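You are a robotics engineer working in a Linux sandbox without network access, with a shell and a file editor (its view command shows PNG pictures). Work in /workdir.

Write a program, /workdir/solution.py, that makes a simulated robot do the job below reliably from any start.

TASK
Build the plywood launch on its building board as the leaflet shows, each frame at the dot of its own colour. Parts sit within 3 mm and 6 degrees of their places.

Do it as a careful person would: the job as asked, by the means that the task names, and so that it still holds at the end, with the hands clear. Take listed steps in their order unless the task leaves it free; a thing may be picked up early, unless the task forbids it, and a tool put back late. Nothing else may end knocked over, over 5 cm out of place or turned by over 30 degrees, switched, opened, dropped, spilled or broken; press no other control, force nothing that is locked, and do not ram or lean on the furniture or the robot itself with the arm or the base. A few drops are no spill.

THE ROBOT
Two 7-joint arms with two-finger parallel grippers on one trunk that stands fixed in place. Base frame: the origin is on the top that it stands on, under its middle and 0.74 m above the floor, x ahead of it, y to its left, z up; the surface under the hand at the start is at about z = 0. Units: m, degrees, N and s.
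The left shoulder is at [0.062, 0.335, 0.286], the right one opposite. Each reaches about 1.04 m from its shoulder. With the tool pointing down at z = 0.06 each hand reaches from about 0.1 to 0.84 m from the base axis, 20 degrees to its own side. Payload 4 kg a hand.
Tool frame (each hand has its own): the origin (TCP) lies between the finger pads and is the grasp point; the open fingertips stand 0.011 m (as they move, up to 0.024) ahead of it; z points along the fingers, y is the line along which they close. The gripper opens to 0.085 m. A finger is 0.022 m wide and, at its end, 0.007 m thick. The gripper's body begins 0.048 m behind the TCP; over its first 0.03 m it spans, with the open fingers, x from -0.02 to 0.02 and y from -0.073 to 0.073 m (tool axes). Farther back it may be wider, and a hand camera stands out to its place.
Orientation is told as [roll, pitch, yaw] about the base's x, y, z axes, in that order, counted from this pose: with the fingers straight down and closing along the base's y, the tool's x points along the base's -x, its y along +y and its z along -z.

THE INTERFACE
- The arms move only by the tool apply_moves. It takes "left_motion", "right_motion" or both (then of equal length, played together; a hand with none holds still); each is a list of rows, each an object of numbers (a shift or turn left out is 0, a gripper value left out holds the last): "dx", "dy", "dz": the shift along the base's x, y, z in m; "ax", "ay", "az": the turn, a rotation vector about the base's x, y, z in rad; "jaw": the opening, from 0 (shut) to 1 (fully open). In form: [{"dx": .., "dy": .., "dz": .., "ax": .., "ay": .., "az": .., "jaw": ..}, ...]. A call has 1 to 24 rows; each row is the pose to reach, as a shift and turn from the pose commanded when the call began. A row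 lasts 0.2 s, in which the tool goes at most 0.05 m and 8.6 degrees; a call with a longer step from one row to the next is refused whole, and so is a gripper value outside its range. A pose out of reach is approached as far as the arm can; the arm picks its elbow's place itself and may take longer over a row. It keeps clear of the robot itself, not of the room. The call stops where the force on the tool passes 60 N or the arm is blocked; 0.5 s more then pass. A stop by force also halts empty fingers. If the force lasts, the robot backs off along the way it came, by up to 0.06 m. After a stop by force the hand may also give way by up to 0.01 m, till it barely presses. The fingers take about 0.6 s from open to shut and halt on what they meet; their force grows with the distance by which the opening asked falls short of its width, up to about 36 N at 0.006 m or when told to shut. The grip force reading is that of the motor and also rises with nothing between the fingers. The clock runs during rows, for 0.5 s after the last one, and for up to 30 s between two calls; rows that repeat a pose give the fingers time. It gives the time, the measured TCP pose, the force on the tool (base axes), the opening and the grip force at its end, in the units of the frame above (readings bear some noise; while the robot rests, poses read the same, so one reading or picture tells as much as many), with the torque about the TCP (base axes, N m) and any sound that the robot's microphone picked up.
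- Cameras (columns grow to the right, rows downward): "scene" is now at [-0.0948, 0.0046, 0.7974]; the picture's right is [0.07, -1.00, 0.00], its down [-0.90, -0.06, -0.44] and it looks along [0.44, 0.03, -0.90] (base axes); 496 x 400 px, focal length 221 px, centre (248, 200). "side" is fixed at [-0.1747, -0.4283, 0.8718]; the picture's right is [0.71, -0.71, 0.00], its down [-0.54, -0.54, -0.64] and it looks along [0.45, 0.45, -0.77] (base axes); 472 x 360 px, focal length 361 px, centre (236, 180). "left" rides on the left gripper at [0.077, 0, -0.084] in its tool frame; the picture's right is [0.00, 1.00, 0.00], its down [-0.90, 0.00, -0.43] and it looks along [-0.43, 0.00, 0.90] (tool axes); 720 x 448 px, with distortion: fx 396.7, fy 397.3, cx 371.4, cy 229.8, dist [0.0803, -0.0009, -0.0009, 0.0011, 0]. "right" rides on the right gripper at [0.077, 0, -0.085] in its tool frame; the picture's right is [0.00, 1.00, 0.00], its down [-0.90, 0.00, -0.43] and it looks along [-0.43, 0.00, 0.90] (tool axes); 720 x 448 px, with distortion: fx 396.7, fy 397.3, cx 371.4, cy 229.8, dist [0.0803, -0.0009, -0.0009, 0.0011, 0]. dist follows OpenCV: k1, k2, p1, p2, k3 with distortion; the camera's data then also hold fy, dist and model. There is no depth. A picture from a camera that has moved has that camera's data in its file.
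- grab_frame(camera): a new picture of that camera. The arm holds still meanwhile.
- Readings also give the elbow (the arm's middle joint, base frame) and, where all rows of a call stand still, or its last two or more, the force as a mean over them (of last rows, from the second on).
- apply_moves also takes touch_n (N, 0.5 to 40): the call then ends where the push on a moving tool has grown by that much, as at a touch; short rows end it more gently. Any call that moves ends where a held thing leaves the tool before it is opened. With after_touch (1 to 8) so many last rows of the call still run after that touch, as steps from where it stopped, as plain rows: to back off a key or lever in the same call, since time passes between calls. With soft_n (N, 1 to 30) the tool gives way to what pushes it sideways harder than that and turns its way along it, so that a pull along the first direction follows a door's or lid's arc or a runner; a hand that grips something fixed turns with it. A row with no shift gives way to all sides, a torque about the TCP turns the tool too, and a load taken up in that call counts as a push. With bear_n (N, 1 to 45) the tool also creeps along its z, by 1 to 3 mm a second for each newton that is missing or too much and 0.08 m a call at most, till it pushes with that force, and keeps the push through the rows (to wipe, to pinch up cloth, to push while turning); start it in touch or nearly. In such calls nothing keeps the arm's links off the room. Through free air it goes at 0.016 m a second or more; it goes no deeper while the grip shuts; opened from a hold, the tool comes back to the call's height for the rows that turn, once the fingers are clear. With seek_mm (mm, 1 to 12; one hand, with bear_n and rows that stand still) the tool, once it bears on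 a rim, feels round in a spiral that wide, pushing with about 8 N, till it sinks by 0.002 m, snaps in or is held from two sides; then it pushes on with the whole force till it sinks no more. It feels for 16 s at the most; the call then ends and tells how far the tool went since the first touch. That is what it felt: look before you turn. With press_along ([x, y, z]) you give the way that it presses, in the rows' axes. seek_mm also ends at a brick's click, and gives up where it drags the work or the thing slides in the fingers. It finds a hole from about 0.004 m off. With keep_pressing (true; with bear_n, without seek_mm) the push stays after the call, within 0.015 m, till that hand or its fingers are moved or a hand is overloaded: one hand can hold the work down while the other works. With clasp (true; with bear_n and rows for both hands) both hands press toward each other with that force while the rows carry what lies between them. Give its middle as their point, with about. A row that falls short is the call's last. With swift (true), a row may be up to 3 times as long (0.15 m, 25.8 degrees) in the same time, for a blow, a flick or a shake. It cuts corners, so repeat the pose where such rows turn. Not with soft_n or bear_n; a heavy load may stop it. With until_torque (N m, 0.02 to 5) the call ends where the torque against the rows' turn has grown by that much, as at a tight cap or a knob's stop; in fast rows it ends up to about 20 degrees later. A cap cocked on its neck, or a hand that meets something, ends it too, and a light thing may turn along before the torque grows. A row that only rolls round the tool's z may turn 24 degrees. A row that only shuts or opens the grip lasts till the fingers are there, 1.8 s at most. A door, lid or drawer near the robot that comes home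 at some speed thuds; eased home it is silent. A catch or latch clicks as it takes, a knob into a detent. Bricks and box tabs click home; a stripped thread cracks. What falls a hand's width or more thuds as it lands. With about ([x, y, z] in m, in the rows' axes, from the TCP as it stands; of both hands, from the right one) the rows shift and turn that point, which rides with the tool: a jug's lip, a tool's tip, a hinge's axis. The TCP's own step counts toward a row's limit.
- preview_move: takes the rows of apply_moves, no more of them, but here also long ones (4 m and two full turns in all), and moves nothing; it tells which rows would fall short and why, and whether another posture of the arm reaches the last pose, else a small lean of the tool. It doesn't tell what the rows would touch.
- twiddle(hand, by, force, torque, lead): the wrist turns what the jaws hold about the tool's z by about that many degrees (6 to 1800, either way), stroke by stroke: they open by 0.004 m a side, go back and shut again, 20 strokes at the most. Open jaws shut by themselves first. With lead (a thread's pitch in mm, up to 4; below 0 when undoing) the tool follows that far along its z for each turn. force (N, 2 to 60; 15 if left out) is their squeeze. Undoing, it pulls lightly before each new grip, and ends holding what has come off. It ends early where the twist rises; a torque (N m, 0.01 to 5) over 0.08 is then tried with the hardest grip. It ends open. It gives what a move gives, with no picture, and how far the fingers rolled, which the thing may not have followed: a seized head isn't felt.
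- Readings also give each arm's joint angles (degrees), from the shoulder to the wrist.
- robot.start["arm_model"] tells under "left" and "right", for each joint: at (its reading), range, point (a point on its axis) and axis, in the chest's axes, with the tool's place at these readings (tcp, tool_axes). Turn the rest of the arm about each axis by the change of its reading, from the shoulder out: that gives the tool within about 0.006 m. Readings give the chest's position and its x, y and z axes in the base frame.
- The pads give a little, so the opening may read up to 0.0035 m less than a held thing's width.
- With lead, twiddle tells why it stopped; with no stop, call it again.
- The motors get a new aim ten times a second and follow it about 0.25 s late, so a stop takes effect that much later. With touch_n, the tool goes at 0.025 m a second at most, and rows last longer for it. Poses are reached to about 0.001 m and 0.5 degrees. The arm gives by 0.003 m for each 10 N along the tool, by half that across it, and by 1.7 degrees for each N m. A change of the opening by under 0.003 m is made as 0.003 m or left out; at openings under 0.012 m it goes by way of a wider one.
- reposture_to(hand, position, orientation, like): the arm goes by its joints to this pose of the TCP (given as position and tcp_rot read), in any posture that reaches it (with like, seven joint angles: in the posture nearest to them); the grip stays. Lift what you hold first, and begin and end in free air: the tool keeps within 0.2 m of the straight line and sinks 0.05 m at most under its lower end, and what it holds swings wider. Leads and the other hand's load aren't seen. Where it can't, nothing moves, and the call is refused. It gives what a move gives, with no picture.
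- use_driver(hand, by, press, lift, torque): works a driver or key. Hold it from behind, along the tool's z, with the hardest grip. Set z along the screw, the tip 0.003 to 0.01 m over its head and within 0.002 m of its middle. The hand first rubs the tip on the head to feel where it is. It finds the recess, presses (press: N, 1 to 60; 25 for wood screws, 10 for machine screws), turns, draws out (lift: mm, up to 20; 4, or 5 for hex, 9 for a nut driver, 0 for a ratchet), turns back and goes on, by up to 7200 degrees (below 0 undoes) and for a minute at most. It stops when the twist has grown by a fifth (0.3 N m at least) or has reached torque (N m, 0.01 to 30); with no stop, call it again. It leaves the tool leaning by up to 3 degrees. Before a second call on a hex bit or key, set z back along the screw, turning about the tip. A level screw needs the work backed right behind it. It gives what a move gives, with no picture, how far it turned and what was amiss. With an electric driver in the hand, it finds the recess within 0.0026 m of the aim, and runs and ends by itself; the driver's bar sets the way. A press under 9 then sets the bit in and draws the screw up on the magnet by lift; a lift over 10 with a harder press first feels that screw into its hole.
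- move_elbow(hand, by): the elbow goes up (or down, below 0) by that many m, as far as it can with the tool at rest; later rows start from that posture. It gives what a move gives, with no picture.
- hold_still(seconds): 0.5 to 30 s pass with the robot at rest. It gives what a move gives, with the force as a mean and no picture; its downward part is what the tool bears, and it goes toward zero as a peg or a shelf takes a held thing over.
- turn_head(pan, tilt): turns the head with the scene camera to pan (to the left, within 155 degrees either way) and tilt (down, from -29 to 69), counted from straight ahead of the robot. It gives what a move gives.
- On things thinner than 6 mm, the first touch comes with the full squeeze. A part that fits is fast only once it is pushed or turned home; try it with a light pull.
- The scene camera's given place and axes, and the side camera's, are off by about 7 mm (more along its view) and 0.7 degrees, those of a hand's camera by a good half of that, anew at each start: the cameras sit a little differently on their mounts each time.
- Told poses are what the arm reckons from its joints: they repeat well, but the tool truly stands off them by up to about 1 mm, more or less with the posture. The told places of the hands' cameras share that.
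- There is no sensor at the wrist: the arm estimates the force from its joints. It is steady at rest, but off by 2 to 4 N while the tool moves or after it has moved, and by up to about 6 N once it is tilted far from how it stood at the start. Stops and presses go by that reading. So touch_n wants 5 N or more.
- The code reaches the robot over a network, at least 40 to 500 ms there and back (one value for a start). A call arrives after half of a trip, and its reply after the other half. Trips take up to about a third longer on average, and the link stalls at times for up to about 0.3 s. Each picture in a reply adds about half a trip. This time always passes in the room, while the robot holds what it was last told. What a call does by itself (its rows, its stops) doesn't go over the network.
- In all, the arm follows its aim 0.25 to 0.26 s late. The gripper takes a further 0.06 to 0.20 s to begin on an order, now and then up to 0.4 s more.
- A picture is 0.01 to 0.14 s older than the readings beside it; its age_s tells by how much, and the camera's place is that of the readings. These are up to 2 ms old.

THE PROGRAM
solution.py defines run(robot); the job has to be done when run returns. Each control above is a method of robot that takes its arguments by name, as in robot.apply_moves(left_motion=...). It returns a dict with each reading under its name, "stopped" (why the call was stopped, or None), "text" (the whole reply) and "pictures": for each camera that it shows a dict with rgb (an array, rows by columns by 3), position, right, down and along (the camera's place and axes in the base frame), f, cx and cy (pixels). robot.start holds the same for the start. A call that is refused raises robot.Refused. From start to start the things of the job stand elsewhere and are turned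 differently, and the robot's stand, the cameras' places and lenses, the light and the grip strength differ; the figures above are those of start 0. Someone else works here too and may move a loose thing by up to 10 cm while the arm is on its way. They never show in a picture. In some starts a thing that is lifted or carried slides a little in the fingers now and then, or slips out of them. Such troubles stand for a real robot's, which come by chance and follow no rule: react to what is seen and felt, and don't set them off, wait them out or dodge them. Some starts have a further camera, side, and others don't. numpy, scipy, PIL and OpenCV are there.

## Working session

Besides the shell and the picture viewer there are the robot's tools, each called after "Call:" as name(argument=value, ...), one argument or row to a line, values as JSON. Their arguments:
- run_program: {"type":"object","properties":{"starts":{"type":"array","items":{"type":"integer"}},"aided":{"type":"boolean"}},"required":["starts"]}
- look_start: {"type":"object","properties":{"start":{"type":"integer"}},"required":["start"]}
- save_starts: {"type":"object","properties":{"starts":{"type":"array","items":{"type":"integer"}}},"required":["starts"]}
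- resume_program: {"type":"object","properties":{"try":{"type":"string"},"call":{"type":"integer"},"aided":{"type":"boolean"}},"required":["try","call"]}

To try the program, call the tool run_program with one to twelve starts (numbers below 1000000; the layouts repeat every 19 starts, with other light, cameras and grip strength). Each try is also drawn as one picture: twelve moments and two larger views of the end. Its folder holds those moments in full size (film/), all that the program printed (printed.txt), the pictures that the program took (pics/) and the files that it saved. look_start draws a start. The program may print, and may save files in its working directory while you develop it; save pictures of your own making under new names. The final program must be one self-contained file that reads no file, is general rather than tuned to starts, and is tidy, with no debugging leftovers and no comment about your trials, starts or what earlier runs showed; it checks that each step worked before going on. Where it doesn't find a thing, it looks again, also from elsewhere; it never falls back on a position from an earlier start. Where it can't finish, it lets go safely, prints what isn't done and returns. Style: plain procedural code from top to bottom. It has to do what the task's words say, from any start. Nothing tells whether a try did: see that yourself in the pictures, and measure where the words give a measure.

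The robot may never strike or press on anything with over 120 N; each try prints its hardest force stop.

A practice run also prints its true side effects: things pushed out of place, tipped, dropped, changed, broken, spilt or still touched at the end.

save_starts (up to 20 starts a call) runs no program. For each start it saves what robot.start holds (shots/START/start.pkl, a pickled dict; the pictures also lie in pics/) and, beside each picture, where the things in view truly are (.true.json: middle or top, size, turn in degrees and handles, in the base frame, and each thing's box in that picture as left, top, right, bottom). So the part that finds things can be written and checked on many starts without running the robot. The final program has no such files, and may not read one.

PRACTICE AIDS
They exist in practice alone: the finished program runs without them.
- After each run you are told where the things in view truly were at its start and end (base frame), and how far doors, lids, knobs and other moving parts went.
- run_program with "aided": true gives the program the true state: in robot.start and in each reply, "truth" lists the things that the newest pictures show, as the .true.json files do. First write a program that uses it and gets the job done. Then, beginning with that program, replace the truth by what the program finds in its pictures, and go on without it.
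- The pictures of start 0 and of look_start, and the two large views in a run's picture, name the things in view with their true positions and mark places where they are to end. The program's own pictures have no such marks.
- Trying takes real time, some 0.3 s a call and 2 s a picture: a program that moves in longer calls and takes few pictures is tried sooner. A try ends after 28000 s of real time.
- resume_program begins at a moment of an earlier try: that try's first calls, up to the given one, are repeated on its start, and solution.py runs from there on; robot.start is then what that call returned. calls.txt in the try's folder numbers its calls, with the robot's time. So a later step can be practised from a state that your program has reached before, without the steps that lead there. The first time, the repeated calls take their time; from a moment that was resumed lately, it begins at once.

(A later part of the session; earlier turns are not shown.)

```bash
cd /workdir && cat p9_place.py p0_dev.py; cat dev.py
```

```text
# ---------------------------------------------------------------- fitting a part

def built():
    """The board and the parts that are in their places, as (shape, pose)."""
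    return [(SHAPES["board"], cell["board"])] + [(SHAPES[thing["kind"]], thing["pose"]) for thing in cell["things"] if thing["home"]]


def watch(hand):
    """Brings the other hand to where its camera sees, from the side, the hovering part and its place below."""
    model, watcher, tool = SHAPES[cell["held"][hand]["kind"]], other(hand), shift(z=-HOVER) @ tool_pose(hand)
    T = tool @ cell["held"][hand]["in hand"]
    point = carry(T, model["points"].mean(0)) + 0.008 * UP
    screens, points = built() + [(hand_shape(opening(hand), 15), tool)], cloud(obstacles() + [(model, T), (model, held_pose(hand))])
    rivals = [joints(hand), reach(hand, [joints(hand)], tool)[0][0]]
    set_opening(watcher, FULL_OPENING)
    load, heights, options, ranked = load_of(watcher), skyline(), [], []
    for yaw in range(0, 360, 15):
        for distance, lean in ((0.23, -30), (0.27, -25), (0.32, -20)):
            goal = looking_at(point, distance, yaw, lean)
            eye = carry(goal @ CAMERA_MOUNT, (0, 0, 0))
            seen = 1 - hidden(eye, carry(T, model["points"][::5]), screens).mean()
            options.append((15 * distance + 2 * abs(unit(eye - point) @ tool[:3, 0]) - 2 * np.log(seen + 0.02), goal))
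    for cost, goal in sorted(options, key=lambda option: option[0]):
        if (len(ranked) < 3 or cost + 0.4 < min(option[0] for option in ranked)) and to_robot(carry(goal, load), watcher, rivals).min() > 0.03:
            angles, strain = best_posture(watcher, [goal], load, rivals, 0.03)
            if angles is not None and hand_room(goal, FULL_OPENING, points) > 0.025:
                ranked.append((cost + strain + 3 * (not way_is_clear(watcher, joints(watcher), angles, load, heights)), goal, angles))
    for cost, goal, angles in sorted(ranked, key=lambda option: option[0]):
        try:
            note("watch", brief(inv(cell["board"]) @ goal @ TOOL_DOWN), "%.1f" % cost)  # DEV
            return travel(watcher, goal, angles)
        except Blocked as trouble:
            note(trouble)  # DEV
            continue
    raise Trouble("the other hand has no place to watch from")


def boat_views(thing, T):
    """A picture by each hand, with the cameras' poses set right by what they show of the board and the boat."""
    views, boat, about = both_views(), merged(built()), pose(T[:3, 3])
    for view in views:
        x, share, count = fit([(view, boat, lambda x: about @ nudge(x) @ inv(about))], [0.0015] * 3 + [0.004] * 3,
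                              [0.003, 0.003, 0.0015, 0, 0, 0], [(SHAPES[thing["kind"]], T)])
        view["pose"] = about @ inv(nudge(x)) @ inv(about) @ view["pose"]
        note("  view", view["camera"], np.round(x * 1e3, 1), round(share, 2), count)  # DEV
    for host in cell["things"]:
        if host["kind"] == FITS[thing["kind"]][3]:
            host["pose"] = refit(host, views, [(SHAPES[thing["kind"]], T)], 0)[0]
    return views


def refit(thing, views, screens, ranges):
    """The pose of a part that stands on the boat, fitted anew, and the share of its edges that the views show."""
    def place(x):
        return thing["pose"] @ nudge(x)

    spreads = [0.001, 0.001, 0.001, 0.01, 0.01, 0.02 if FITS[thing["kind"]][0] else 1e-6]
    x, share, _ = fit([(view, SHAPES[thing["kind"]], place) for view in views], spreads,
                      [ranges] * 3 + [0] * 3 if ranges else None, obstacles(thing) + screens)
    return place(x), share


def measure(hand, leeway):
    """Sets right how the part lies in the hand, from new pictures; tells whether they show it there."""
    return fit_in_hand(hand, boat_views(cell["held"][hand], held_pose(hand)), leeway)


def aim(hand, seat):
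    """The tool's pose that puts the held part at the seat."""
    thing, T = cell["held"][hand], held_pose(hand)
    if FITS[thing["kind"]][0] == 0:
        seat = seat @ turn("z", heading(inv(seat) @ T))
    return seat @ inv(thing["in hand"])


def sits_home(thing):
    """Whether a part's pose is that of its place."""
    off, period = inv(seat_of(thing)) @ thing["pose"], FITS[thing["kind"]][0]
    twist = abs((heading(off) + period / 2) % period - period / 2) if period else 0
    return length(off[:3, 3]) < 0.0026 and max(tilt(off), twist) < 5


def insert(hand):
    """Fits the held part in its place, lets go, and checks that it sits there."""
    thing = cell["held"][hand]
    kind, (_, clear, entry, _) = thing["kind"], FITS[thing["kind"]]
    _, seat, wide, angles = plan_seat(hand, thing, thing["in hand"], thing["width"])
    if seat is None:
        raise Trouble(f"the {kind} needs another grip")
    turned = inv(seat_of(thing)) @ seat
    travel(hand, shift(z=HOVER) @ seat @ inv(thing["in hand"]), angles)
    watch(hand)
    for attempt in range(4):
        if not measure(hand, 0.005) and not measure(hand, 0.015):
            raise Trouble(f"the {kind} wasn't seen in the hand")
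        move_freely(hand, shift(z=(clear + 10) * MM) @ aim(hand, seat_of(thing) @ turned), 0.02)
        for _ in range(3):
            move_exactly(hand, shift(z=(entry + 3) * MM) @ aim(hand, seat_of(thing) @ turned))
            measure(hand, 0.002)
            miss = six_of(inv(aim(hand, seat_of(thing) @ turned) @ thing["in hand"]) @ held_pose(hand))
            note(" miss", np.round(miss * 1e3, 1))  # DEV
            if length(miss[:2]) < 0.001 and length(miss[3:]) < 0.015:
                break
        move_exactly(hand, shift(z=(entry + 2) * MM) @ aim(hand, seat_of(thing) @ turned))
        goal = aim(hand, seat_of(thing) @ turned)
        move(hand, shift(z=-0.003) @ goal, 0.002, touch_n=10)
        note(" in", cell["reading"]["stopped"], brief(inv(goal @ thing["in hand"]) @ held_pose(hand)), cell["reading"][hand + "_wrist_force"])  # DEV
        measure(hand, 0.002)
        gap = (inv(seat_of(thing)) @ held_pose(hand))[2, 3]
        note(" gap %.1f" % (gap * 1e3))  # DEV
        if gap < np.clip(0.3 * entry, 2, 4) * MM:
            break
        move_freely(hand, shift(z=HOVER - gap) @ tool_pose(hand), 0.01)
    else:
        raise Trouble(f"the {kind} didn't go home")
    note_pose(thing, held_pose(hand), leeway(kind))
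    let_go(hand, wide)
    views = boat_views(thing, thing["pose"])
    thing["pose"], share = refit(thing, views, [], 0.002)
    note(" done", kind, brief(inv(cell["board"] @ thing["seat"]) @ thing["pose"]), round(share, 2), true_error(kind, thing["pose"]))  # DEV
    for view in views:  # DEV
        keep(view, built() + [(SHAPES[kind], thing["pose"])], "done " + kind)  # DEV
    thing["home"] = share > 0.5 and sits_home(thing)
    if not thing["home"]:
        lose_track(thing, thing["pose"], True)
        raise Trouble(f"the {kind} doesn't seem to sit in its place")
    park(other(hand))


# ---------------------------------------------------------------- the job

def build(thing):
    """One try at one part."""
    for hand in list(cell["held"]):
        put_aside(hand)
    for loose in cell["things"]:
        if loose["pose"] is None and (loose is thing or loose["last"] is not None):
            look_for(loose)
        if loose is not thing and not loose["home"] and loose["pose"] is not None and over_board(loose):
            put_aside(pick(loose, to_seat=False))
    thing["home"] = sits_home(thing)
    if thing["home"]:
        return
    if thing["kind"] == "wheelhouse" and thing["bow"] < 3:
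        note_bow(thing, views_of(carry(thing["pose"], middle_of(SHAPES["wheelhouse"])), 0.25, (-15, 0, 15), 2))
    hand = pick(thing)
    maybe_drop(hand)  # DEV
    if plan_seat(hand, thing, thing["in hand"], thing["width"])[1] is None and hand_over(hand):
        hand = other(hand)
    insert(hand)


def attempt(times, step, *arguments):
    """Runs a step till it works out, so many times at most; tells whether it did."""
    for _ in range(times):
        try:
            step(*arguments)
            return True
        except Trouble as trouble:
            print(trouble)
            note("TROUBLE", trouble)  # DEV
    return False


def clear_hands():
    for hand in list(cell["held"]):
        put_aside(hand)
    for hand in HANDS:
        park(hand)


def run(robot):
    cell.update(robot=robot, start=robot.start, reading=robot.start, mount={}, mat={}, held={}, parked={}, fixtures=[], leaflets=[],
                things=[{"kind": kind, "seat": shift(x * MM, y * MM, z * MM), "pose": None, "last": None, "home": False,
                         "fallen": False, "failed": []} for kind, x, y, z in BUILD])
    try:  # DEV
        if resumed() or attempt(2, survey):
            for thing in cell["things"]:
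                checkpoint(thing)  # DEV
                if not thing["home"] and not attempt(DEV.get("tries", 8), build, thing) and not skip(thing):
                    break
            attempt(2, clear_hands)
        missing = [thing["kind"] for thing in cell["things"] if not thing["home"]]
        print("Not fitted: " + ", ".join(missing) if missing else "The launch is built.")
    except Enough:  # DEV
        pass  # DEV
    finally:  # DEV
        finish()  # DEV


# ---------------------------------------------------------------- development aids
import pickle as _pickle, time as _time, os as _os, base64 as _b64
np.set_printoptions(suppress=True, linewidth=200)
DEV = {"calls": 0, "kept": [], "truth": None, "until": None, "state": None, "lines": [], "t0": _time.time()}
_KIND = {'plywood keel': 'keel', 'ballast saddle': 'saddle', 'deck stringer': 'stringer', 'wheelhouse roof': 'roof', 'ship funnel': 'funnel', 'deck bollard': 'bollard', 'wooden mast': 'mast'}


class Counted:
    def __init__(self, robot):
        self.robot, self.Refused = robot, robot.Refused

    def __getattr__(self, name):
        def call(**k):
            DEV["calls"] += 1
            r = getattr(self.robot, name)(**k)
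            DEV["pics"] = DEV.get("pics", 0) + (name == "grab_frame")
            if r.get("truth"):
                DEV["truth"] = r["truth"]
            return r
        return call


def note(*a):
    DEV["lines"].append("%4d %4.0f " % (DEV["calls"], cell["reading"]["t"]) + " ".join(x[:18] if str(x).startswith("stopped in") else str(x) for x in a))
    open("notes.txt", "a").write(DEV["lines"][-1] + "\n")
    if a and a[0] in ("TROUBLE", "grip", "meet"):
        _pickle.dump((DEV["calls"], state()), open("st_%d.pkl" % DEV["calls"], "wb"))


def brief(T):
    return "[%.1f %.1f %.1f | %.1f %.1f %.1f]" % (*T[:3, 3] * 1e3, *Rotation.from_matrix(T[:3, :3]).as_euler("xyz", degrees=True))


def true_error(kind, T):
    t = DEV["truth"]
    if isinstance(t, dict):
        t = t.get("things", [x for v in t.values() if isinstance(v, list) for x in v])
    c = [x for x in t or [] if isinstance(x, dict) and _KIND.get(x["name"], x["name"].replace(" dot", "")) == kind]
    if not c:
        return ""
    DEV.setdefault("sizes", {})[kind] = c[0]["size"]
    x = min(c, key=lambda x: np.linalg.norm(np.array(x["centre"]) - T[:3, 3]))
    return "true-est [%.1f %.1f %.1f | %.1f]" % (*(np.array([*x["centre"][:2], x["foot_top_z"][0]]) - T[:3, 3]) * 1e3, (x["yaw"] - heading(T) + 90) % 180 - 90)


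def keep(view, things, name):
    names = {id(m): k for k, m in SHAPES.items()}
    DEV["kept"].append({"name": name, "call": DEV["calls"], "view": {k: view[k] for k in ("camera", "told", "pose", "K", "dist", "tool", "opening")},
                        "n": view["n"], "things": [(names[id(m)], T) for m, T in things],
                        "hands": {h: (opening(h), tool_pose(h)) for h in HANDS}})


class Enough(Exception):
    pass


def state():
    names = {id(m): k for k, m in SHAPES.items()}
    s = {k: v for k, v in cell.items() if k not in ("robot", "reading")}
    s["start"] = {k: v for k, v in cell["start"].items() if k not in ("pictures", "truth")}
    s["fixtures"] = [(names[id(m)], T) for m, T in cell["fixtures"]]
    s["things"] = [{**t, "views": []} for t in cell["things"]]
    s["held"] = {h: s["things"][[u is t for u in cell["things"]].index(True)] for h, t in cell["held"].items()}
    s["now"] = {k: v for k, v in cell["reading"].items() if k not in ("pictures", "truth")}
    return s


def checkpoint(thing):
    k = [t is thing for t in cell["things"]].index(True)
    if not thing["home"]:
        _pickle.dump((DEV["calls"], state()), open("state_%d.pkl" % k, "wb"))
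        note("=== part", k, thing["kind"], "call", DEV["calls"], "real %.0f" % (_time.time() - DEV["t0"]))
    if DEV["until"] is not None and k >= DEV["until"]:
        raise Enough("enough")


def resumed():
    cell["robot"] = Counted(cell["robot"])
    if DEV["state"] is None:
        return False
    DEV["calls"], s = _pickle.loads(_b64.b64decode(DEV["state"]))
    cell.update(s)
    cell["fixtures"] = [(SHAPES[k], T) for k, T in s["fixtures"]]
    for thing, (kind, x, y, z) in zip(cell["things"], BUILD):
        thing["seat"] = shift(x * MM, y * MM, z * MM)
    return True


def dump_views(thing, views, middle, reach, T=None):
    DEV["dumps"] = DEV.get("dumps", 0) + 1
    k = [t is thing for t in cell["things"]].index(True)
    out = [{a: b for a, b in v.items() if a not in ("slopes", "tints", "screens")} for v in views]
    out = [{a: b for a, b in v.items() if a not in ("rgb", "blocked")} | {"blocked": np.packbits(v["blocked"])} for v in out]
    _pickle.dump((k, state(), out, DEV["truth"], middle, reach, T), open("lost_%d.pkl" % DEV["dumps"], "wb"))
    note("dump", DEV["dumps"])


def skip(thing):
    if not DEV.get("drop") or thing["kind"] in ("keel", "aft deck", "fore deck", "wheelhouse", "roof"):
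        return False
    note("SKIP", thing["kind"])
    if thing["pose"] is not None and over_board(thing):
        return False
    thing["last"] = None
    return True


def maybe_drop(hand):
    thing = cell["held"][hand]
    random = DEV.setdefault("random", np.random.default_rng(int(abs(cell["start"]["pictures"]["scene"]["position"][0]) * 1e6) + DEV.get("seed", 0)))
    if thing.get("dropped") or random.uniform() > DEV.get("drop", 0) * (0.5 if thing["kind"].endswith("frame") else 1):
        return
    thing["dropped"] = True
    seat = plan_seat(hand, thing, thing["in hand"], thing["width"])[1]
    if seat is None:
        return
    a, b, f = tool_pose(hand), shift(z=HOVER) @ seat @ inv(thing["in hand"]), np.clip(random.uniform(-0.2, 1.1), 0, 1)
    goal = pose(a[:3, 3] + f * (b - a)[:3, 3], (a if f < 0.5 else b)[:3, :3]) @ nudge(np.r_[0, 0, 0, random.normal(0, [0.12, 0.12, 0.4])])
    if f > 0:
        riders = carry(goal, load_of(hand))
        goal = shift(z=max((skyline()(riders) - riders[:, 2]).max() + 0.022, 0)) @ goal
        try:
            travel(hand, goal)
        except Blocked:
            pass
    note("DROP", thing["kind"], "%.2f" % f, brief(inv(cell["board"]) @ held_pose(hand)))
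    set_opening(hand, min(thing["width"] + 0.012, FULL_OPENING))


def finish():
    note(DEV.get("sizes"))
    _pickle.dump((DEV.get("pics", 0), DEV["kept"]), open("kept.pkl", "wb"))
    _pickle.dump((DEV["calls"], state()), open("state_end.pkl", "wb"))
    print("t", cell["reading"]["t"], "calls", DEV["calls"], "real %.0f" % (_time.time() - DEV["t0"]))
import json,glob,os
from core import *
from mont import mont
MOUNT=pose((0.077,0,-0.0845),np.array([[0,1,0],[-0.90183,0,-0.43209],[-0.43209,0,0.90183]]).T)
def load(f,err=None):
    c=json.load(open(f[:-4]+'.json')); rgb=cv2.imread(f)[...,::-1].copy()
    R=np.array([c['right'],c['down'],c['along']]).T; u,s,v=np.linalg.svd(R); R=u@v
    V=dict(rgb=rgb,told=pose(c['position'],R),K=np.array([[c['f'],0,c['cx']],[0,c.get('fy',c['f']),c['cy']],[0,0,1.]]),dist=np.array(c.get('dist',[0]*5),float),name=f,screens=[])
    V['pose']=V['told']@(nudge(np.array(err)) if err is not None else np.eye(4)); V['tool']=V['told']@inv(MOUNT)
    return V
def ortho(V,T,xr,yr,res=0.25,grid=10,label=True):
    """picture of plane z=0 of pose T; x to the right, y up; mm"""
    xs=np.arange(xr[0],xr[1],res)+res/2; ys=np.arange(yr[1],yr[0],-res)-res/2
    X,Y=np.meshgrid(xs,ys); P=carry(T,np.stack([X,Y,0*X],-1)*MM); px=project(V,P)
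    im=cv2.remap(V['rgb'],px.astype(np.float32),None,cv2.INTER_CUBIC)[...,::-1].copy()
    if grid:
        ov=im.copy()
        for x in np.arange(np.ceil(xr[0]/grid)*grid,xr[1],grid):
            u=int(round((x-xr[0])/res)); cv2.line(ov,(u,0),(u,im.shape[0]),(255,255,0),1)
        for y in np.arange(np.ceil(yr[0]/grid)*grid,yr[1],grid):
            v=int(round((yr[1]-y)/res)); cv2.line(ov,(0,v),(im.shape[1],v),(255,255,0),1)
        im=cv2.addWeighted(im,.7,ov,.3,0)
        st=grid*max(1,int(np.ceil(36*res/grid)))
        for x in np.arange(np.ceil(xr[0]/st)*st,xr[1],st): cv2.putText(im,'%g'%x,(int((x-xr[0])/res)+1,12),0,.38,(0,255,255),1)
        for y in np.arange(np.ceil(yr[0]/st)*st,yr[1],st): cv2.putText(im,'%g'%y,(1,int((yr[1]-y)/res)-2),0,.38,(0,255,255),1)
    return im
E4R=np.array([-0.0030068,-0.001136,0.00665,0.0059288,0.0014829,-0.0000937])  # start 0 right camera
def R4(n): return load(f'runs/004_start0/pics/{n:03d}_right.png',E4R)
def vstack(ims):
    w=max(i.shape[1] for i in ims); return np.vstack([np.pad(i,((0,4),(0,w-i.shape[1]),(0,0))) for i in ims])
def hstack(ims):
    h=max(i.shape[0] for i in ims); return np.hstack([np.pad(i,((0,h-i.shape[0]),(0,4),(0,0))) for i in ims])
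def bright(im,g=0.6): return (255*(im/255.)**g).astype(np.uint8)
B0=shift(0.2395,0.2058,-0.0003)@turn('z',-89.93)
def overlay(V,things,scale=2,crop=None,screens=(),g=0.75,pad=14):
    im=cv2.resize(bright(V['rgb'][...,::-1],g),None,fx=scale,fy=scale,interpolation=cv2.INTER_CUBIC); allp=[]
    for m,T in things:
        seen,px,ac=edges_in_view(V,m,T,[t for t in list(things)+list(screens) if t[1] is not T]); allp.append(px)
        for p in (px+.5)*scale-.5: cv2.circle(im,(int(round(p[0]*16)),int(round(p[1]*16))),int(10),(255,0,255),-1,cv2.LINE_AA,4)
    if crop=='auto':
        a=np.concatenate(allp); crop=(*np.maximum(a.min(0)-pad,0),*(a.max(0)+pad)) if len(a) else None
    if crop: im=im[int(crop[1]*scale):int(crop[3]*scale),int(crop[0]*scale):int(crop[2]*scale)]
    return im
def fit_dims(builder,par,obs,groups=None,gs=(.002,.002,.0005,.002,.002,.02),vs=(.0002,)*3+(.0005,)*3,ps=1.0,reaches=(3,3,2,2,1.3,1,1,.8),show=True):
    """builder(**par)->shape; obs=[(view,T,group)]; returns par, poses"""
    names=list(par); p0=np.array([par[k] for k in names],float); G=1+max(o[2] for o in obs); n=len(names)
    x=np.zeros(n+6*G+6*len(obs)); sp=np.r_[[ps]*n,np.tile(gs,G),np.tile(vs,len(obs))]
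    offs=np.arange(-7,7.01,.25)
    def P(i,x): return obs[i][1]@nudge(x[n+6*obs[i][2]:][:6])@nudge(x[n+6*G+6*i:][:6])
    for reach in reaches:
        pp=p0+x[:n]+1.234e-4; M=builder(**dict(zip(names,pp))); Md=[builder(**dict(zip(names,pp+1e-5*e))) for e in np.eye(n)]
        J=[];F=[];W=[]
        for i,(V,T,g) in enumerate(obs):
            seen,px,ac=edges_in_view(V,M,P(i,x),[])
            if not len(seen): continue
            st=cv2.GaussianBlur(edge_strength(V,px,ac,offs),(7,1),1.3)
            peak=(st[:,1:-1]>=st[:,:-2])&(st[:,1:-1]>st[:,2:]); b=1+np.argmax(peak*np.sqrt(st[:,1:-1])*np.exp(-.5*(offs[1:-1]/reach)**2),1)
            a_,b_,c_=[st[np.arange(len(b)),b+k] for k in(-1,0,1)]
            F.append(offs[b]+.25*np.clip((a_-c_)/np.minimum(2*(a_-2*b_+c_),-1e-6),-.5,.5)); W.append(peak.any(1)*b_**2/(b_**2+16))
            j=np.zeros((len(seen),len(x)))
            for k in range(n):
                if len(Md[k]['points'])==len(M['points']): j[:,k]=((project(V,carry(P(i,x),Md[k]['points'][seen]))-px)*ac).sum(1)/1e-5
            for k in list(range(n+6*g,n+6*g+6))+list(range(n+6*G+6*i,n+6*G+6*i+6)):
                d=np.zeros(len(x)); d[k]=1e-6; j[:,k]=((project(V,carry(P(i,x+d),M['points'][seen]))-px)*ac).sum(1)/1e-6
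            J.append(j)
        J=np.concatenate(J);F=np.concatenate(F);W=np.concatenate(W); s=np.zeros(len(x))
        for _ in range(8):
            w=W/(1+((F-J@s)/(.6*reach))**2); H=J.T@(J*w[:,None])+np.diag(sp**-2.); s=np.linalg.solve(H,J.T@(w*F)-x/sp**2)
        x=x+s
    sd=np.sqrt(np.diag(np.linalg.inv(H)))
    out=dict(zip(names,p0+x[:n]))
    if show:
        print(' '.join('%s=%.2f(%.2f)'%(k,out[k],sd[i]) for i,k in enumerate(names)),'| inl %.2f'%np.mean((abs(F-J@s)<1)&(W>.3)))
        print(' groups',[np.round(x[n+6*g:][:6]*1e3,1).tolist() for g in range(G)])
    return out,[P(i,x) for i in range(len(obs))]
E4L=np.array([-0.00067, 0.00087, -0.0066, -0.00041, -0.00243, 0.00033])
def L4(n): return load(f'runs/004_start0/pics/{n:03d}_left.png',E4L)
import pickle
class Fake:
    class Refused(Exception): pass
    def __init__(s,n):
        s.start=pickle.load(open(f'shots/{n}/start.pkl','rb')); s.r=dict(s.start); s.log=[]
    def reposture_to(s,hand,position,orientation,like):
        s.log.append((hand,'repost',np.round(position,3).tolist(),np.round(orientation).tolist(),np.round(like).tolist()))
        s.r=dict(s.r); s.r[hand+'_position']=position; s.r[hand+'_tcp_rot']=orientation; s.r[hand+'_joint angles']=like; return s.r
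    def apply_moves(s,**k):
        hand=[h for h in HANDS if h+'_motion' in k][0]; row=k[hand+'_motion'][-1]; T=tool_pose(hand); s.r=dict(s.r)
        g=lambda a:[row.get(c,0) for c in a]
        T=pose(T[:3,3]+g(('dx','dy','dz')),Rotation.from_rotvec(g(('ax','ay','az'))).as_matrix()@T[:3,:3])
        s.r[hand+'_joint angles']=reach(hand,[joints(hand)],T)[0][0].tolist(); s.r[hand+'_position']=T[:3,3].tolist()
        s.r[hand+'_tcp_rot']=Rotation.from_matrix(T[:3,:3]@TOOL_DOWN[:3,:3]).as_euler('xyz',degrees=True).tolist()
        if 'jaw' in row: s.r[hand+'_opening']=row['jaw']*.085
        s.log.append((hand,'move',np.round(T[:3,3],3).tolist())); return s.r
def truth(n):
    return json.load(open(f'shots/{n%19}/pics/000_scene.true.json'))['things']
def true_board(n):
    k=truth(n)[0]['centre']; return shift(k[0]-.205,k[1]+.138,0)@turn('z',-90)
def fake(n):
    F=Fake(n); cell.update(mat={},robot=F,start=F.start,reading=F.r,board=true_board(n),mount={},held={},things=[],fixtures=[],parked={},leaflets=[true_board(n)@shift(.082,.287),true_board(n)@shift(.826,.277)]); return F
DATA={1:'007',3:'007',8:'007',24:'008',29:'008',31:'008',32:'008',33:'008',36:'008',37:'008'}
KIND={'plywood keel':'keel','ballast saddle':'saddle','deck stringer':'stringer','wheelhouse roof':'roof','ship funnel':'funnel'}
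def true_things(n):
    out=[]
    for t in truth(n):
        k=KIND.get(t['name'],t['name'].replace(' dot','')); out.append((k,shift(t['centre'][0],t['centre'][1],t['foot_top_z'][0])@turn('z',t['yaw'])))
    return out
LEAF={1:(58.3,284.3,.2),3:(67.7,269.4,3.1),24:(66.6,279.5,.3),8:(75,279.4,0),29:(12.3,286.8,-.2),31:(104.3,282.4,-1.1),32:(75.3,278.4,-.1),33:(81.5,279.2,-.5),36:(67.6,249.7,.4),37:(74.2,278.7,.3)}
def data(n):
    f=f'cache/{n}.pkl'; F=fake(n%19)
    if not os.path.exists(f):
        os.makedirs('cache',exist_ok=True)
        B,log=pickle.load(open(f'runs/{DATA[n]}_start{n}/log.pkl','rb')); cell['board']=B; log=log[:10]
        for h,ids in (('left',[1,0,2] if n<19 else [2,0,1]),('right',[6,5,7] if n<19 else [7,5,6])):
            cell['board']=calibrate(h,[log[i] for i in ids])
        cell['leaflets']=[cell['board']@shift(LEAF[n][0]*MM,LEAF[n][1]*MM)@turn('z',LEAF[n][2]),cell['board']@shift(.826,.277)]
        for V in log:
            V['pose']=V['told']@cell['mount'][V['camera']]; V.pop('slopes',None); cell['reading']=V['reading']; V['screens']=[(hand_shape(V['opening']),V['tool'])]; V['blocked']=blocked_pixels(V)
        pickle.dump((cell['board'],cell['mount'],log),open(f,'wb'))
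    cell['board'],cell['mount'],log=pickle.load(open(f,'rb'))
    return log

def rundir(r): return glob.glob('runs/%03d*'%r if isinstance(r,int) else 'runs/%s*'%r)[0]
def kept(r):
    d=rundir(r); n,K=pickle.load(open(d+'/kept.pkl','rb')); fs=sorted(glob.glob(d+'/pics/*.png'),key=lambda f:int(os.path.basename(f).split('_')[0]))[-n:]
    for k in K:
        V=k['view']; k['file']=fs[k['n']-1]; V['screens']=[(hand_shape(w,10 if h==V['camera'] else 15),T) for h,(w,T) in k['hands'].items()]
    return K
def kview(k):
    V=k['view']
    if 'rgb' not in V: V['rgb']=cv2.imread(k['file'])[...,::-1].copy()
    return V
def kshow(k,scale=2,pad=25,plain=False,last=1,size=None):
    V=kview(k); th=[(SHAPES[a],T) for a,T in k['things']]
    px=np.concatenate([project(V,carry(T,m['points'])) for m,T in th[-last:]]); h,w=V['rgb'].shape[:2]
    crop=(max(px[:,0].min()-pad,0),max(px[:,1].min()-pad,0),min(px[:,0].max()+pad,w),min(px[:,1].max()+pad,h))
    if size: scale=size/max(crop[2]-crop[0],crop[3]-crop[1])
    im=overlay(V,[] if plain else th,scale,crop).copy(); cv2.putText(im,'%d %s'%(k['call'],k['name']),(2,12),0,.42,(0,255,255),1); return im
def grid(ims,cols,f='view/a.png'): cv2.imwrite(f,vstack([hstack(ims[i:i+cols]) for i in range(0,len(ims),cols)]))
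def obs_of(K,names,most=8):
    ks=[k for k in K if k['name'] in names]; groups={}
    for k in ks: groups.setdefault((os.path.dirname(k['file']),k['call']),[]).append(k)
    gs=list(groups.values()); gs=[gs[i] for i in np.unique(np.linspace(0,len(gs)-1,most).astype(int))]; obs=[]
    for g,kk in enumerate(gs):
        for k in kk:
            V=kview(k); V['screens']=V['screens'][:2]+[(SHAPES[a],T) for a,T in k['things'][:-1]]; obs.append((V,k['things'][-1][1],g))
    return obs
def lost(f):
    k,s,views,tr=pickle.load(open(f,'rb')); cell.update(s); cell['fixtures']=[(SHAPES[a],T) for a,T in s['fixtures']]
    for V in views: V['screens']=[(hand_shape(V['opening']),V['tool'])]
    return cell['things'][k],views,tr
def pshow(V,kind,T,size=250,pad=25,others=()):
    m=SHAPES[kind]; px=project(V,carry(T,m['points'])); h,w=V['rgb'].shape[:2]; c=(px.min(0)+px.max(0))/2; r=min(np.ptp(px,axis=0).max()/2+pad,220)
    c=np.clip(c,r,[w-r,h-r]); return overlay(V,[(m,T)],size/2/r,(c[0]-r,c[1]-r,c[0]+r,c[1]+r),screens=others)
```

```bash
cd /workdir && cat dg.py top.py t13.py; for r in 57 60 62 63; do echo "== $r"; grep -E "TROUBLE|DROP|SKIP|SHORT|grip |fallen|closer|aside|meet" runs/018_start$r/notes.txt | cut -c1-170 | awk 'NR<=400' | grep -vE "grip .* cost [0-3]\.[0-9] " | head -60; done
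```

```text
import sys,re,glob
pat=sys.argv[2] if len(sys.argv)>2 else r'DROP|LOST|fallen|closer|grip.*cost ([4-9]|\d\d)|meet|aside|TROUBLE|SKIP|SHORT|refused'
lo,hi=(int(sys.argv[3]),int(sys.argv[4])) if len(sys.argv)>4 else (0,1e9)
for f in sorted(glob.glob('runs/%s*/notes.txt'%sys.argv[1])):
    print(f)
    for l in open(f):
        if re.search(pat,l) and l[:4].strip().isdigit() and lo<=int(l[:4])<=hi:
            l=re.sub(r'np.float64\((.*?)\)',lambda m:'%.4f'%float(m[1]),l.rstrip()); l=re.sub(r'(\d)\.\d(?=[ \]])',r'\1',l) if 'R' in sys.argv[-1:] else l
            print(l[:4],l[10:170])
from dev import *
def top(extra=(),f='view/a.png',s=0.9,marks=()):
    im=np.full((int(900*s),int(1100*s),3),40,np.uint8); B=inv(cell['board'])
    def px(P): q=carry(B,P); return np.c_[(q[:,0]*1e3+470)*s,(520-q[:,1]*1e3)*s]
    for m,T in obstacles():
        for p in px(carry(T,m['points'])).astype(int): cv2.circle(im,tuple(p),0,(200,200,200))
    for L in cell['leaflets']:
        for p in px(carry(L,SHAPES['leaflet']['points'])).astype(int): cv2.circle(im,tuple(p),0,(200,100,0))
    for h in HANDS: cv2.circle(im,tuple(px(shoulder(h)[None])[0].astype(int)),int(48*s),(0,200,200))
    for p in px(np.array([[x,y,0] for x in(-.07,.07) for y in (-.045,.045)])).astype(int): cv2.circle(im,tuple(p),2,(0,200,200))
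    for P,c in extra:
        for p in px(P).astype(int): cv2.circle(im,tuple(p),1,c)
    cv2.imwrite(f,im); return im
from dev import *
import collections
D=collections.defaultdict(list)
for n in DATA:
    log=data(n); cell['mat']={}
    th=[(SHAPES[k],T) for k,T in true_things(n) if k in SHAPES]
    for k,T in true_things(n):
        if 'frame' not in k: continue
        for V in log:
            for sx in (1,-1):
                P=carry(T,np.array([(sx*2.1,y,z) for y,z in ring(7.3,0,43)])*MM); eye=V['pose'][:3,3]; px=project(V,P)
                face=sx*T[:3,0]@unit(eye-P[0])
                ok=in_picture(V,px,3)&~hidden(eye,P,th+V['screens'])
                if face>.25 and ok.sum()>10 and length(eye-P[0])<.55: D[k].append([*np.median(sample(tints(V),px[None,ok])[0],0),face])
for k,v in D.items(): v=np.array(v); print(k,len(v),np.percentile(v[:,:2],[0,10,50,90,100],axis=0).T.round(2).tolist())
== 57
  38  138 DROP keel 0.08 [134.0 193.0 90.7 | 4.7 6.1 2.4]
  40  141 TROUBLE the keel slipped out of the fingers
  54  181 fallen keel False 0.85 [136.5 221.8 19.3 | 88.8 2.3 11.8]
  69  258 closer keel False 0.67 ('[136.7 221.7 19.0 | 90.8 2.2 11.8]', 'true-est [-29.5 -6.5 -7.9 | 0.3]')
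  69  258 grip keel left cost 13.7 [-15.5 19.9 18.0 | 90.0 0.0 -180.0] (np.float64(0.036000000000000004), np.float64(0.052000000000000005))
  80  313 meet 1.2 [37.0 0.0 46.0 | 0.0 0.0 0.0] 0.004 [403.1 60.8 101.3 | 58.3 -2.3 82.5] [ 62.  34.   7. 107. -62.  25.   5.] [ -48.   32.    7.  124.  -40.   79. -102.
 168  497 DROP orange frame 0.00 [-94.8 124.6 64.1 | -0.2 0.2 -179.8]
 170  501 TROUBLE the orange frame slipped out of the fingers
 182  536 fallen orange frame True 0.83 [-95.6 121.1 4.5 | 0.0 -0.1 -179.8]
 194  588 closer orange frame True 0.8 ('[-95.1 121.2 4.1 | 0.1 0.1 -180.0]', 'true-est [0.6 0.4 -0.1 | 0.1]')
 317  861 DROP blue frame 0.31 [-16.8 -8.7 105.0 | 4.1 -11.5 -175.5]
 319  864 TROUBLE the blue frame slipped out of the fingers
 330  900 fallen blue frame False 0.59 [154.3 -94.7 8.5 | 94.9 -82.5 -88.0]
 344  958 closer blue frame False 0.52 ('[154.5 -93.9 10.3 | -94.3 81.3 92.5]', 'true-est [94.2 3.7 1.7 | 87.5]')
 344  958 grip blue frame right cost 14.9 [-15.7 -19.8 31.0 | -90.0 0.0 105.0] (np.float64(0.062), np.float64(0.078))
 355 1000 meet 1.7 [0.0 14.0 72.0 | 0.0 0.0 90.0] 0.004 [416.5 159.3 103.5 | -38.2 54.5 137.6] [  0.  20.   2. 129. -55.  35.  47.] [ 12.  34.  -4. 129. -97.  57.  96.]
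 376 1049 TROUBLE the blue frame slipped out of the fingers
 387 1085 fallen blue frame False 0.46 [512.3 -6.3 6.1 | 91.5 74.4 -12.6]
 403 1161 closer blue frame True 0.48 ('[512.3 -5.5 4.1 | -10.0 90.0 -113.9]', 'true-est [6.4 361.7 8.0 | -52.5]')
 403 1161 grip blue frame left cost 18.4 [-14.9 0.0 64.8 | 180.0 -75.0 180.0] (np.float64(0.077), 0.085)
 415 1213 TROUBLE the fingers missed the blue frame
 429 1253 fallen blue frame False 0.43 [507.9 -3.9 7.5 | 131.6 -81.2 -59.5]
 445 1331 closer blue frame True 0.48 ('[512.6 -4.2 3.7 | 109.3 -89.9 -33.4]', 'true-est [5.1 361.9 8.4 | 24.8]')
 445 1331 grip blue frame left cost 20.1 [18.0 -20.2 31.0 | 90.0 0.0 90.0] (np.float64(0.062), np.float64(0.078))
 451 1373 TROUBLE the blue frame isn't where it was
 465 1409 fallen blue frame False 0.41 [507.8 -4.1 5.3 | 119.2 -81.4 -47.3]
 481 1487 closer blue frame True 0.46 ('[512.7 -4.2 4.0 | -26.0 90.0 -130.2]', 'true-est [5.1 362.0 8.1 | -40.3]')
 481 1487 grip blue frame left cost 20.2 [-18.0 20.2 31.0 | -90.0 0.0 90.0] (np.float64(0.062), np.float64(0.078))
 489 1532 TROUBLE the blue frame isn't where it was
 489 1532 SKIP blue frame
 503 1571 DROP purple frame 0.88 [203.4 17.3 74.4 | 8.9 -10.6 27.9]
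 505 1575 TROUBLE the purple frame slipped out of the fingers
 516 1606 fallen purple frame True 0.79 [208.0 80.7 15.2 | -120.9 -90.0 -150.3]
 532 1676 closer purple frame True 0.61 ('[209.1 81.6 13.2 | -121.3 90.0 147.1]', 'true-est [-35.2 0.6 -1.2 | 80.6]')
 532 1676 TROUBLE no hand can get at the purple frame
 532 1676 TROUBLE no hand can get at the purple frame
 532 1676 TROUBLE no hand can get at the purple frame
 532 1676 TROUBLE no hand can get at the purple frame
 532 1676 SKIP purple frame
== 60
  35  117 aside stringer [30.0 -120.0 0.0 | 0.0 0.0 0.0]
  53  155 aside stringer [60.0 -90.0 0.0 | 0.0 0.0 180.0]
  73  189 DROP keel 0.49 [137.1 93.9 113.2 | -4.5 -3.3 -24.4]
  75  192 TROUBLE the keel slipped out of the fingers
  84  218 fallen keel False 0.83 [132.1 96.8 10.3 | 44.6 -2.5 -32.8]
  98  288 closer keel False 0.66 ('[110.4 111.0 9.4 | -44.7 2.7 147.1]', 'true-est [-31.8 -7.3 -6.5 | -0.1]')
  98  288 grip keel right cost 4.2 [-13.0 0.0 46.0 | 0.0 0.0 0.0] (np.float64(0.004), np.float64(0.015))
 173  413 TROUBLE the keel didn't go home
 174  416 aside keel [45.5 -148.9 10.3 | 0.1 -3.9 0.1]
 192  468 fallen keel True 0.82 [17.6 -149.7 0.2 | -0.0 0.0 -179.8]
 206  527 closer keel True 0.86 ('[17.7 -149.4 1.0 | 0.1 -0.1 -179.9]', 'true-est [-1.4 0.9 -1.0 | -0.1]')
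 452  955 DROP purple frame 1.00 [251.9 9.9 97.1 | -4.8 6.9 -148.9]
 454  958 TROUBLE the purple frame slipped out of the fingers
 464  991 fallen purple frame False 0.83 [266.9 97.3 10.6 | -82.6 59.4 106.0]
 476 1035 closer purple frame False 0.69 ('[266.6 97.1 10.3 | -82.6 58.8 105.6]', 'true-est [-5.9 34.8 -13.4 | 0.4]')
 476 1035 TROUBLE no hand can get at the purple frame
 476 1035 TROUBLE no hand can get at the purple frame
 476 1035 TROUBLE no hand can get at the purple frame
 476 1035 TROUBLE no hand can get at the purple frame
 476 1035 SKIP purple frame
 575 1218 DROP stringer 0.33 [55.4 -88.4 86.5 | 2.9 -6.5 9.5]
 577 1221 TROUBLE the stringer slipped out of the fingers
 590 1256 fallen stringer False 0.99 [67.0 -129.3 2.3 | 82.2 -0.0 14.8]
 604 1318 closer stringer True 0.94 ('[67.0 -129.4 2.1 | 90.0 -0.2 14.7]', 'true-est [-8.4 -0.8 -2.1 | 0.3]')
 604 1318 grip stringer right cost 14.8 [43.6 21.1 10.0 | -90.0 0.0 0.0] (np.float64(0.01), np.float64(0.026000000000000002))
 614 1358 meet 0.8 [-25.0 0.0 31.0 | 0.0 0.0 180.0] 0.004 [121.3 102.4 116.8 | 57.4 -3.7 -94.6] [ 18.  22.   0. 129. -62.  36.  30.] [   0.   34.   -0.  113.  -66.   66. 
 697 1510 TROUBLE the aft deck isn't where it was
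 721 1572 DROP aft deck 0.12 [383.1 130.5 75.2 | 0.3 2.2 6.2]
 723 1575 TROUBLE the aft deck slipped out of the fingers
 735 1620 fallen aft deck True 0.85 [382.8 132.3 0.6 | 0.0 -0.1 7.1]
 747 1673 closer aft deck True 0.8 ('[382.5 132.2 -0.2 | -0.1 -0.1 6.9]', 'true-est [0.1 0.7 0.1 | 0.1]')
 792 1768 DROP fore deck 0.47 [305.4 163.6 92.8 | -12.4 8.0 141.0]
 794 1771 TROUBLE the fore deck slipped out of the fingers
 806 1810 fallen fore deck True 0.89 [305.7 165.4 2.1 | -0.0 -0.5 142.1]
 818 1862 closer fore deck True 0.84 ('[305.5 165.3 1.6 | -0.0 -0.8 142.1]', 'true-est [-0.0 1.8 -1.7 | -0.1]')
 906 2029 DROP wheelhouse 0.45 [216.1 -100.9 98.1 | 6.8 -2.3 30.7]
 908 2032 TROUBLE the wheelhouse slipped out of the fingers
 918 2070 fallen wheelhouse True 0.82 [225.2 -118.5 -0.9 | 0.0 0.0 3.9]
 934 2120 closer wheelhouse True 0.74 ('[224.5 -118.1 0.3 | 0.1 -0.0 3.7]', 'true-est [-0.7 0.7 -0.4 | 0.3]')
 980 2220 DROP roof 0.34 [349.7 -53.3 99.6 | -7.9 -0.8 76.1]
 982 2223 TROUBLE the roof slipped out of the fingers
 993 2265 fallen roof True 0.92 [354.1 -53.9 0.3 | 0.0 -0.0 61.7]
1008 2326 closer roof True 0.67 ('[353.7 -53.3 1.0 | 0.1 -0.1 61.6]', 'true-est [-0.4 0.9 -1.0 | 0.4]')
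1095 2513 DROP bollard 0.00 [522.3 156.7 61.4 | 0.1 -0.1 90.3]
1097 2516 TROUBLE the bollard slipped out of the fingers
1110 2545 fallen bollard False 0.7 [521.8 158.2 2.1 | 13.5 -1.4 18.5]
1122 2590 closer bollard True 0.64 ('[522.1 154.5 0.3 | -0.0 0.0 -56.9]', '')
== 62
  37  126 DROP keel 0.27 [130.1 144.9 89.4 | -2.1 7.6 -28.8]
  39  130 TROUBLE the keel slipped out of the fingers
  53  172 fallen keel False 0.77 [125.3 121.8 23.8 | -93.5 -1.7 -41.4]
  67  251 closer keel False 0.75 ('[125.4 121.6 23.3 | -91.9 -2.0 -41.2]', 'true-est [23.5 -21.2 -9.3 | 0.3]')
  67  251 grip keel left cost 11.8 [-47.9 -13.4 18.0 | -90.0 0.0 165.0] (np.float64(0.036000000000000004), np.float64(0.052000000000000005))
  78  305 meet 0.4 [-13.0 0.0 46.0 | 0.0 0.0 0.0] 0.004 [226.7 35.7 109.2 | -40.3 9.0 -32.0] [ 53.  35. -20. 128. 136.  39. -63.] [ -3.  34.   3.  86. -25.  95.  73.]
 132  410 DROP red frame 0.27 [-140.6 -17.4 99.9 | 12.6 0.7 -159.9]
 134  413 TROUBLE the red frame slipped out of the fingers
 143  443 fallen red frame False 0.78 [-54.5 -94.6 6.1 | -51.8 -75.3 -91.4]
 155  492 closer red frame False 0.76 ('[-55.6 -93.7 6.7 | -54.2 -74.1 -88.6]', 'true-est [20.5 -28.5 -10.7 | -1.4]')
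 155  492 grip red frame right cost 12.7 [13.9 -0.0 60.9 | -0.0 -75.0 -180.0] (np.float64(0.07), 0.085)
 167  542 meet 0.5 [0.0 0.0 70.0 | 0.0 0.0 90.0] 0.004 [258.1 97.2 93.8 | 13.5 -54.3 -13.5] [  9.  16.  -6. 131. -39.  25. -71.] [  18.   26.   -3.  127.  -92.   48. -113
 191  589 TROUBLE the left arm has no way that the robot takes
 191  589 aside red frame [30.4 -120.6 0.1 | -0.3 0.2 89.9]
 211  651 fallen red frame True 0.7 [29.0 -120.4 -0.3 | 0.1 0.2 90.1]
 224  713 closer red frame True 0.82 ('[29.4 -119.6 -0.3 | -0.1 -0.0 -90.4]', 'true-est [0.5 -0.5 0.3 | 0.5]')
 306  872 DROP yellow frame 0.47 [-39.3 73.9 75.5 | -6.5 -8.6 176.5]
 308  875 TROUBLE the yellow frame slipped out of the fingers
 322  916 fallen yellow frame False 0.74 [5.0 61.3 16.1 | 36.2 81.9 76.3]
 337  983 closer yellow frame False 0.68 ('[4.9 62.2 16.7 | 42.9 81.9 83.1]', 'true-est [21.7 -26.8 -6.7 | -4.1]')
 337  983 grip yellow frame left cost 15.3 [-14.8 35.3 31.0 | 90.0 0.0 -105.0] (np.float64(0.062), np.float64(0.078))
 348 1026 meet 0.2 [0.0 0.0 70.0 | 0.0 0.0 90.0] 0.004 [152.7 94.8 95.5 | 13.7 35.2 32.1] [  42.   37.   15.  126. -120.   49.   68.] [  -8.   18.    5.  109.  -38.   73.
 442 1220 DROP blue frame 0.50 [-5.7 80.1 100.8 | -14.9 -7.2 178.8]
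 444 1223 TROUBLE the blue frame slipped out of the fingers
 458 1266 fallen blue frame True 0.82 [-0.5 96.5 27.1 | 77.7 0.1 173.6]
 474 1335 closer blue frame True 0.75 ('[-0.4 97.1 28.2 | -77.7 0.0 -6.4]', 'true-est [30.8 -4.1 -38.2 | 0.4]')
 474 1335 grip blue frame right cost 10.7 [-0.0 -51.0 47.2 | -0.0 -75.0 90.0] (np.float64(0.004), np.float64(0.02))
 484 1381 meet 0.4 [0.0 0.0 70.0 | 0.0 0.0 -90.0] 0.004 [142.3 139.1 120.4 | -56.0 -5.7 77.3] [  27.   16.    0.  115.  -20.   33. -114.] [  2.  33.   3. 106. -61.  72. -
 533 1495 TROUBLE the fingers met something on the way to the purple frame
 542 1525 fallen purple frame False 0.81 [-146.3 -6.6 4.3 | -0.4 -8.5 0.3]
 551 1566 closer purple frame False 0.76 ('[-147.3 -6.2 4.6 | -0.4 -8.1 0.1]', 'true-est [0.9 3.9 -0.6 | 0.0]')
 551 1566 grip purple frame left cost 4.9 [0.0 0.0 79.0 | 0.0 0.0 90.0] (np.float64(0.004), np.float64(0.02))
 597 1683 DROP saddle 0.52 [-90.1 83.2 77.3 | -5.0 7.9 5.5]
 599 1686 TROUBLE the saddle slipped out of the fingers
 613 1723 fallen saddle True 0.63 [-104.7 69.3 14.8 | 89.9 0.0 126.7]
 627 1771 closer saddle True 0.39 ('[-87.0 82.9 25.4 | 89.9 -0.0 -54.3]', 'true-est [-6.1 9.4 -21.4 | 0.4]')
 650 1848 fallen saddle True 0.41 [60.2 -0.9 17.6 | 180.0 0.0 -179.6]
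 662 1924 closer saddle False 0.37 ('[75.2 -25.2 7.9 | -26.0 -23.6 144.3]', 'true-est [-113.8 -63.7 -7.8 | -81.2]')
 687 2001 fallen saddle True 0.51 [126.8 -0.7 17.5 | -180.0 -0.0 1.6]
 699 2063 closer saddle True 0.4 ('[176.0 -28.5 7.5 | 90.0 0.0 -179.4]', 'true-est [-110.4 37.2 -7.5 | 62.4]')
 699 2063 TROUBLE the saddle wasn't found
 723 2141 fallen saddle False 0.34 [124.1 8.3 37.4 | 172.4 -0.6 0.7]
 747 2227 fallen saddle False 0.4 [129.0 -7.5 1.5 | -22.1 -4.8 4.5]
 759 2292 closer saddle False 0.43 ('[129.0 -24.6 -0.8 | 9.8 2.7 180.0]', 'true-est [-114.3 -9.9 0.8 | 63.1]')
 759 2292 TROUBLE the saddle wasn't found
 783 2373 fallen saddle False 0.33 [72.8 8.0 34.7 | 173.2 1.1 -0.4]
 807 2464 fallen saddle False 0.62 [125.8 -0.4 19.1 | -155.8 1.3 -179.4]
 819 2526 closer saddle True 0.46 ('[129.4 -20.1 0.9 | 0.0 -0.0 -2.1]', 'true-est [-118.8 -9.4 -0.8 | 65.2]')
 819 2526 TROUBLE no hand can get at the saddle
 819 2526 TROUBLE no hand can get at the saddle
 819 2526 SKIP saddle
== 63
  36  120 aside stringer [-330.0 -60.0 0.0 | 0.0 0.0 -90.0]
  57  155 DROP keel 0.74 [139.9 57.7 82.0 | -1.2 -3.8 23.8]
  59  158 TROUBLE the keel slipped out of the fingers
  68  182 fallen keel False 0.86 [140.3 58.9 17.1 | 80.1 5.6 26.8]
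  81  246 closer keel False 0.83 ('[140.2 59.1 17.5 | 81.4 5.6 26.8]', 'true-est [-27.4 -13.5 -16.5 | 0.1]')
  81  246 grip keel left cost 11.9 [-49.5 19.2 18.0 | -90.0 0.0 15.0] (np.float64(0.036000000000000004), np.float64(0.052000000000000005))
  92  302 meet 0.3 [-13.0 0.0 46.0 | 0.0 0.0 0.0] 0.004 [321.3 125.2 100.5 | 57.4 -0.2 120.3] [ 74.  32.   1. 115.  79.  22.  -1.] [ -13.   45.    5.   90.  -37.   95. -1
 192  473 DROP orange frame 1.00 [51.7 5.8 96.7 | 4.3 1.9 -37.8]
 194  476 TROUBLE the orange frame slipped out of the fingers
 203  498 fallen orange frame True 0.89 [66.2 45.0 13.8 | 0.4 89.9 13.9]
 215  542 closer orange frame True 0.83 ('[66.3 44.6 14.1 | 33.2 89.9 46.8]', 'true-est [7.2 -29.3 -2.2 | 16.0]')
 215  542 grip orange frame left cost 17.6 [-18.0 -21.8 31.0 | 90.0 0.0 -90.0] (np.float64(0.062), np.float64(0.078))
 225  576 TROUBLE the fingers missed the orange frame
 239  617 fallen orange frame True 0.83 [81.1 51.1 13.9 | -16.1 -89.9 -150.0]
 253  660 closer orange frame True 0.84 ('[81.4 50.8 13.9 | -65.4 -89.9 -100.5]', 'true-est [8.1 -29.2 -1.9 | 10.6]')
 253  660 grip orange frame left cost 16.7 [17.6 -21.5 31.0 | -90.0 0.0 -105.0] (np.float64(0.062), np.float64(0.078))
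 263  698 meet 1.8 [0.0 14.0 72.0 | 0.0 0.0 90.0] 0.004 [299.6 111.5 100.1 | -38.2 -46.7 -102.6] [ 70.  28.   7. 120.  85.  14.  -1.] [-13.  44.   5.  90. -37.  96.  93.]
 318  802 DROP yellow frame 0.46 [-34.3 70.5 97.6 | -3.2 -0.6 -158.7]
 320  805 TROUBLE the yellow frame slipped out of the fingers
 329  834 fallen yellow frame False 0.89 [-70.3 99.0 11.3 | 66.2 73.5 -179.0]
 341  879 closer yellow frame False 0.87 ('[-70.3 99.2 10.8 | -65.2 -73.2 0.0]', 'true-est [31.9 15.0 -14.9 | -0.1]')
 341  879 grip yellow frame left cost 14.8 [14.7 -29.0 31.0 | -90.0 0.0 -105.0] (np.float64(0.062), np.float64(0.078))
 351  918 meet 1.8 [0.0 14.0 72.0 | 0.0 0.0 90.0] 0.004 [230.2 124.0 99.8 | -28.6 -41.8 -137.8] [  40.   26.    7.  134. -124.   30. -103.] [-11.  19.   6. 125. -52.  69.
 509 1220 DROP saddle 0.15 [-220.5 188.9 74.0 | 7.6 -2.0 130.2]
 511 1223 TROUBLE the saddle slipped out of the fingers
 523 1254 fallen saddle True 0.82 [-239.2 169.0 -1.3 | 0.0 0.0 -48.3]
 535 1298 closer saddle True 0.79 ('[-239.1 169.0 -0.4 | -0.0 -0.1 131.6]', 'true-est [0.2 1.1 0.4 | 0.3]')
 541 1320 TROUBLE the saddle isn't where it was
 553 1351 fallen saddle True 0.79 [-218.8 218.4 -1.0 | 0.1 -0.0 124.8]
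 565 1394 closer saddle False 0.83 ('[-218.7 218.4 -0.5 | -0.0 0.2 -55.3]', 'true-est [0.9 0.4 0.5 | 0.2]')
 613 1490 DROP saddle 0.35 [-148.2 70.1 74.9 | -2.7 7.2 86.1]
 615 1493 TROUBLE the saddle slipped out of the fingers
 624 1519 fallen saddle False 0.44 [5.3 2.1 32.9 | -177.7 17.9 -164.0]
 635 1560 closer saddle False 0.44 ('[22.0 22.4 34.9 | 27.7 -0.7 -0.5]', 'true-est [-22.4 -52.5 -0.9 | 0.5]')
 661 1633 fallen saddle False 0.63 [78.3 -2.6 14.8 | 65.0 2.3 -179.1]
 671 1685 closer saddle False 0.58 ('[72.5 -11.9 7.0 | -37.9 4.1 178.3]', 'true-est [11.7 -2.0 26.9 | 1.6]')
 671 1685 TROUBLE no hand can get at the saddle
 671 1685 TROUBLE no hand can get at the saddle
 671 1685 TROUBLE no hand can get at the saddle
 671 1685 TROUBLE no hand can get at the saddle
 671 1685 SKIP saddle
```

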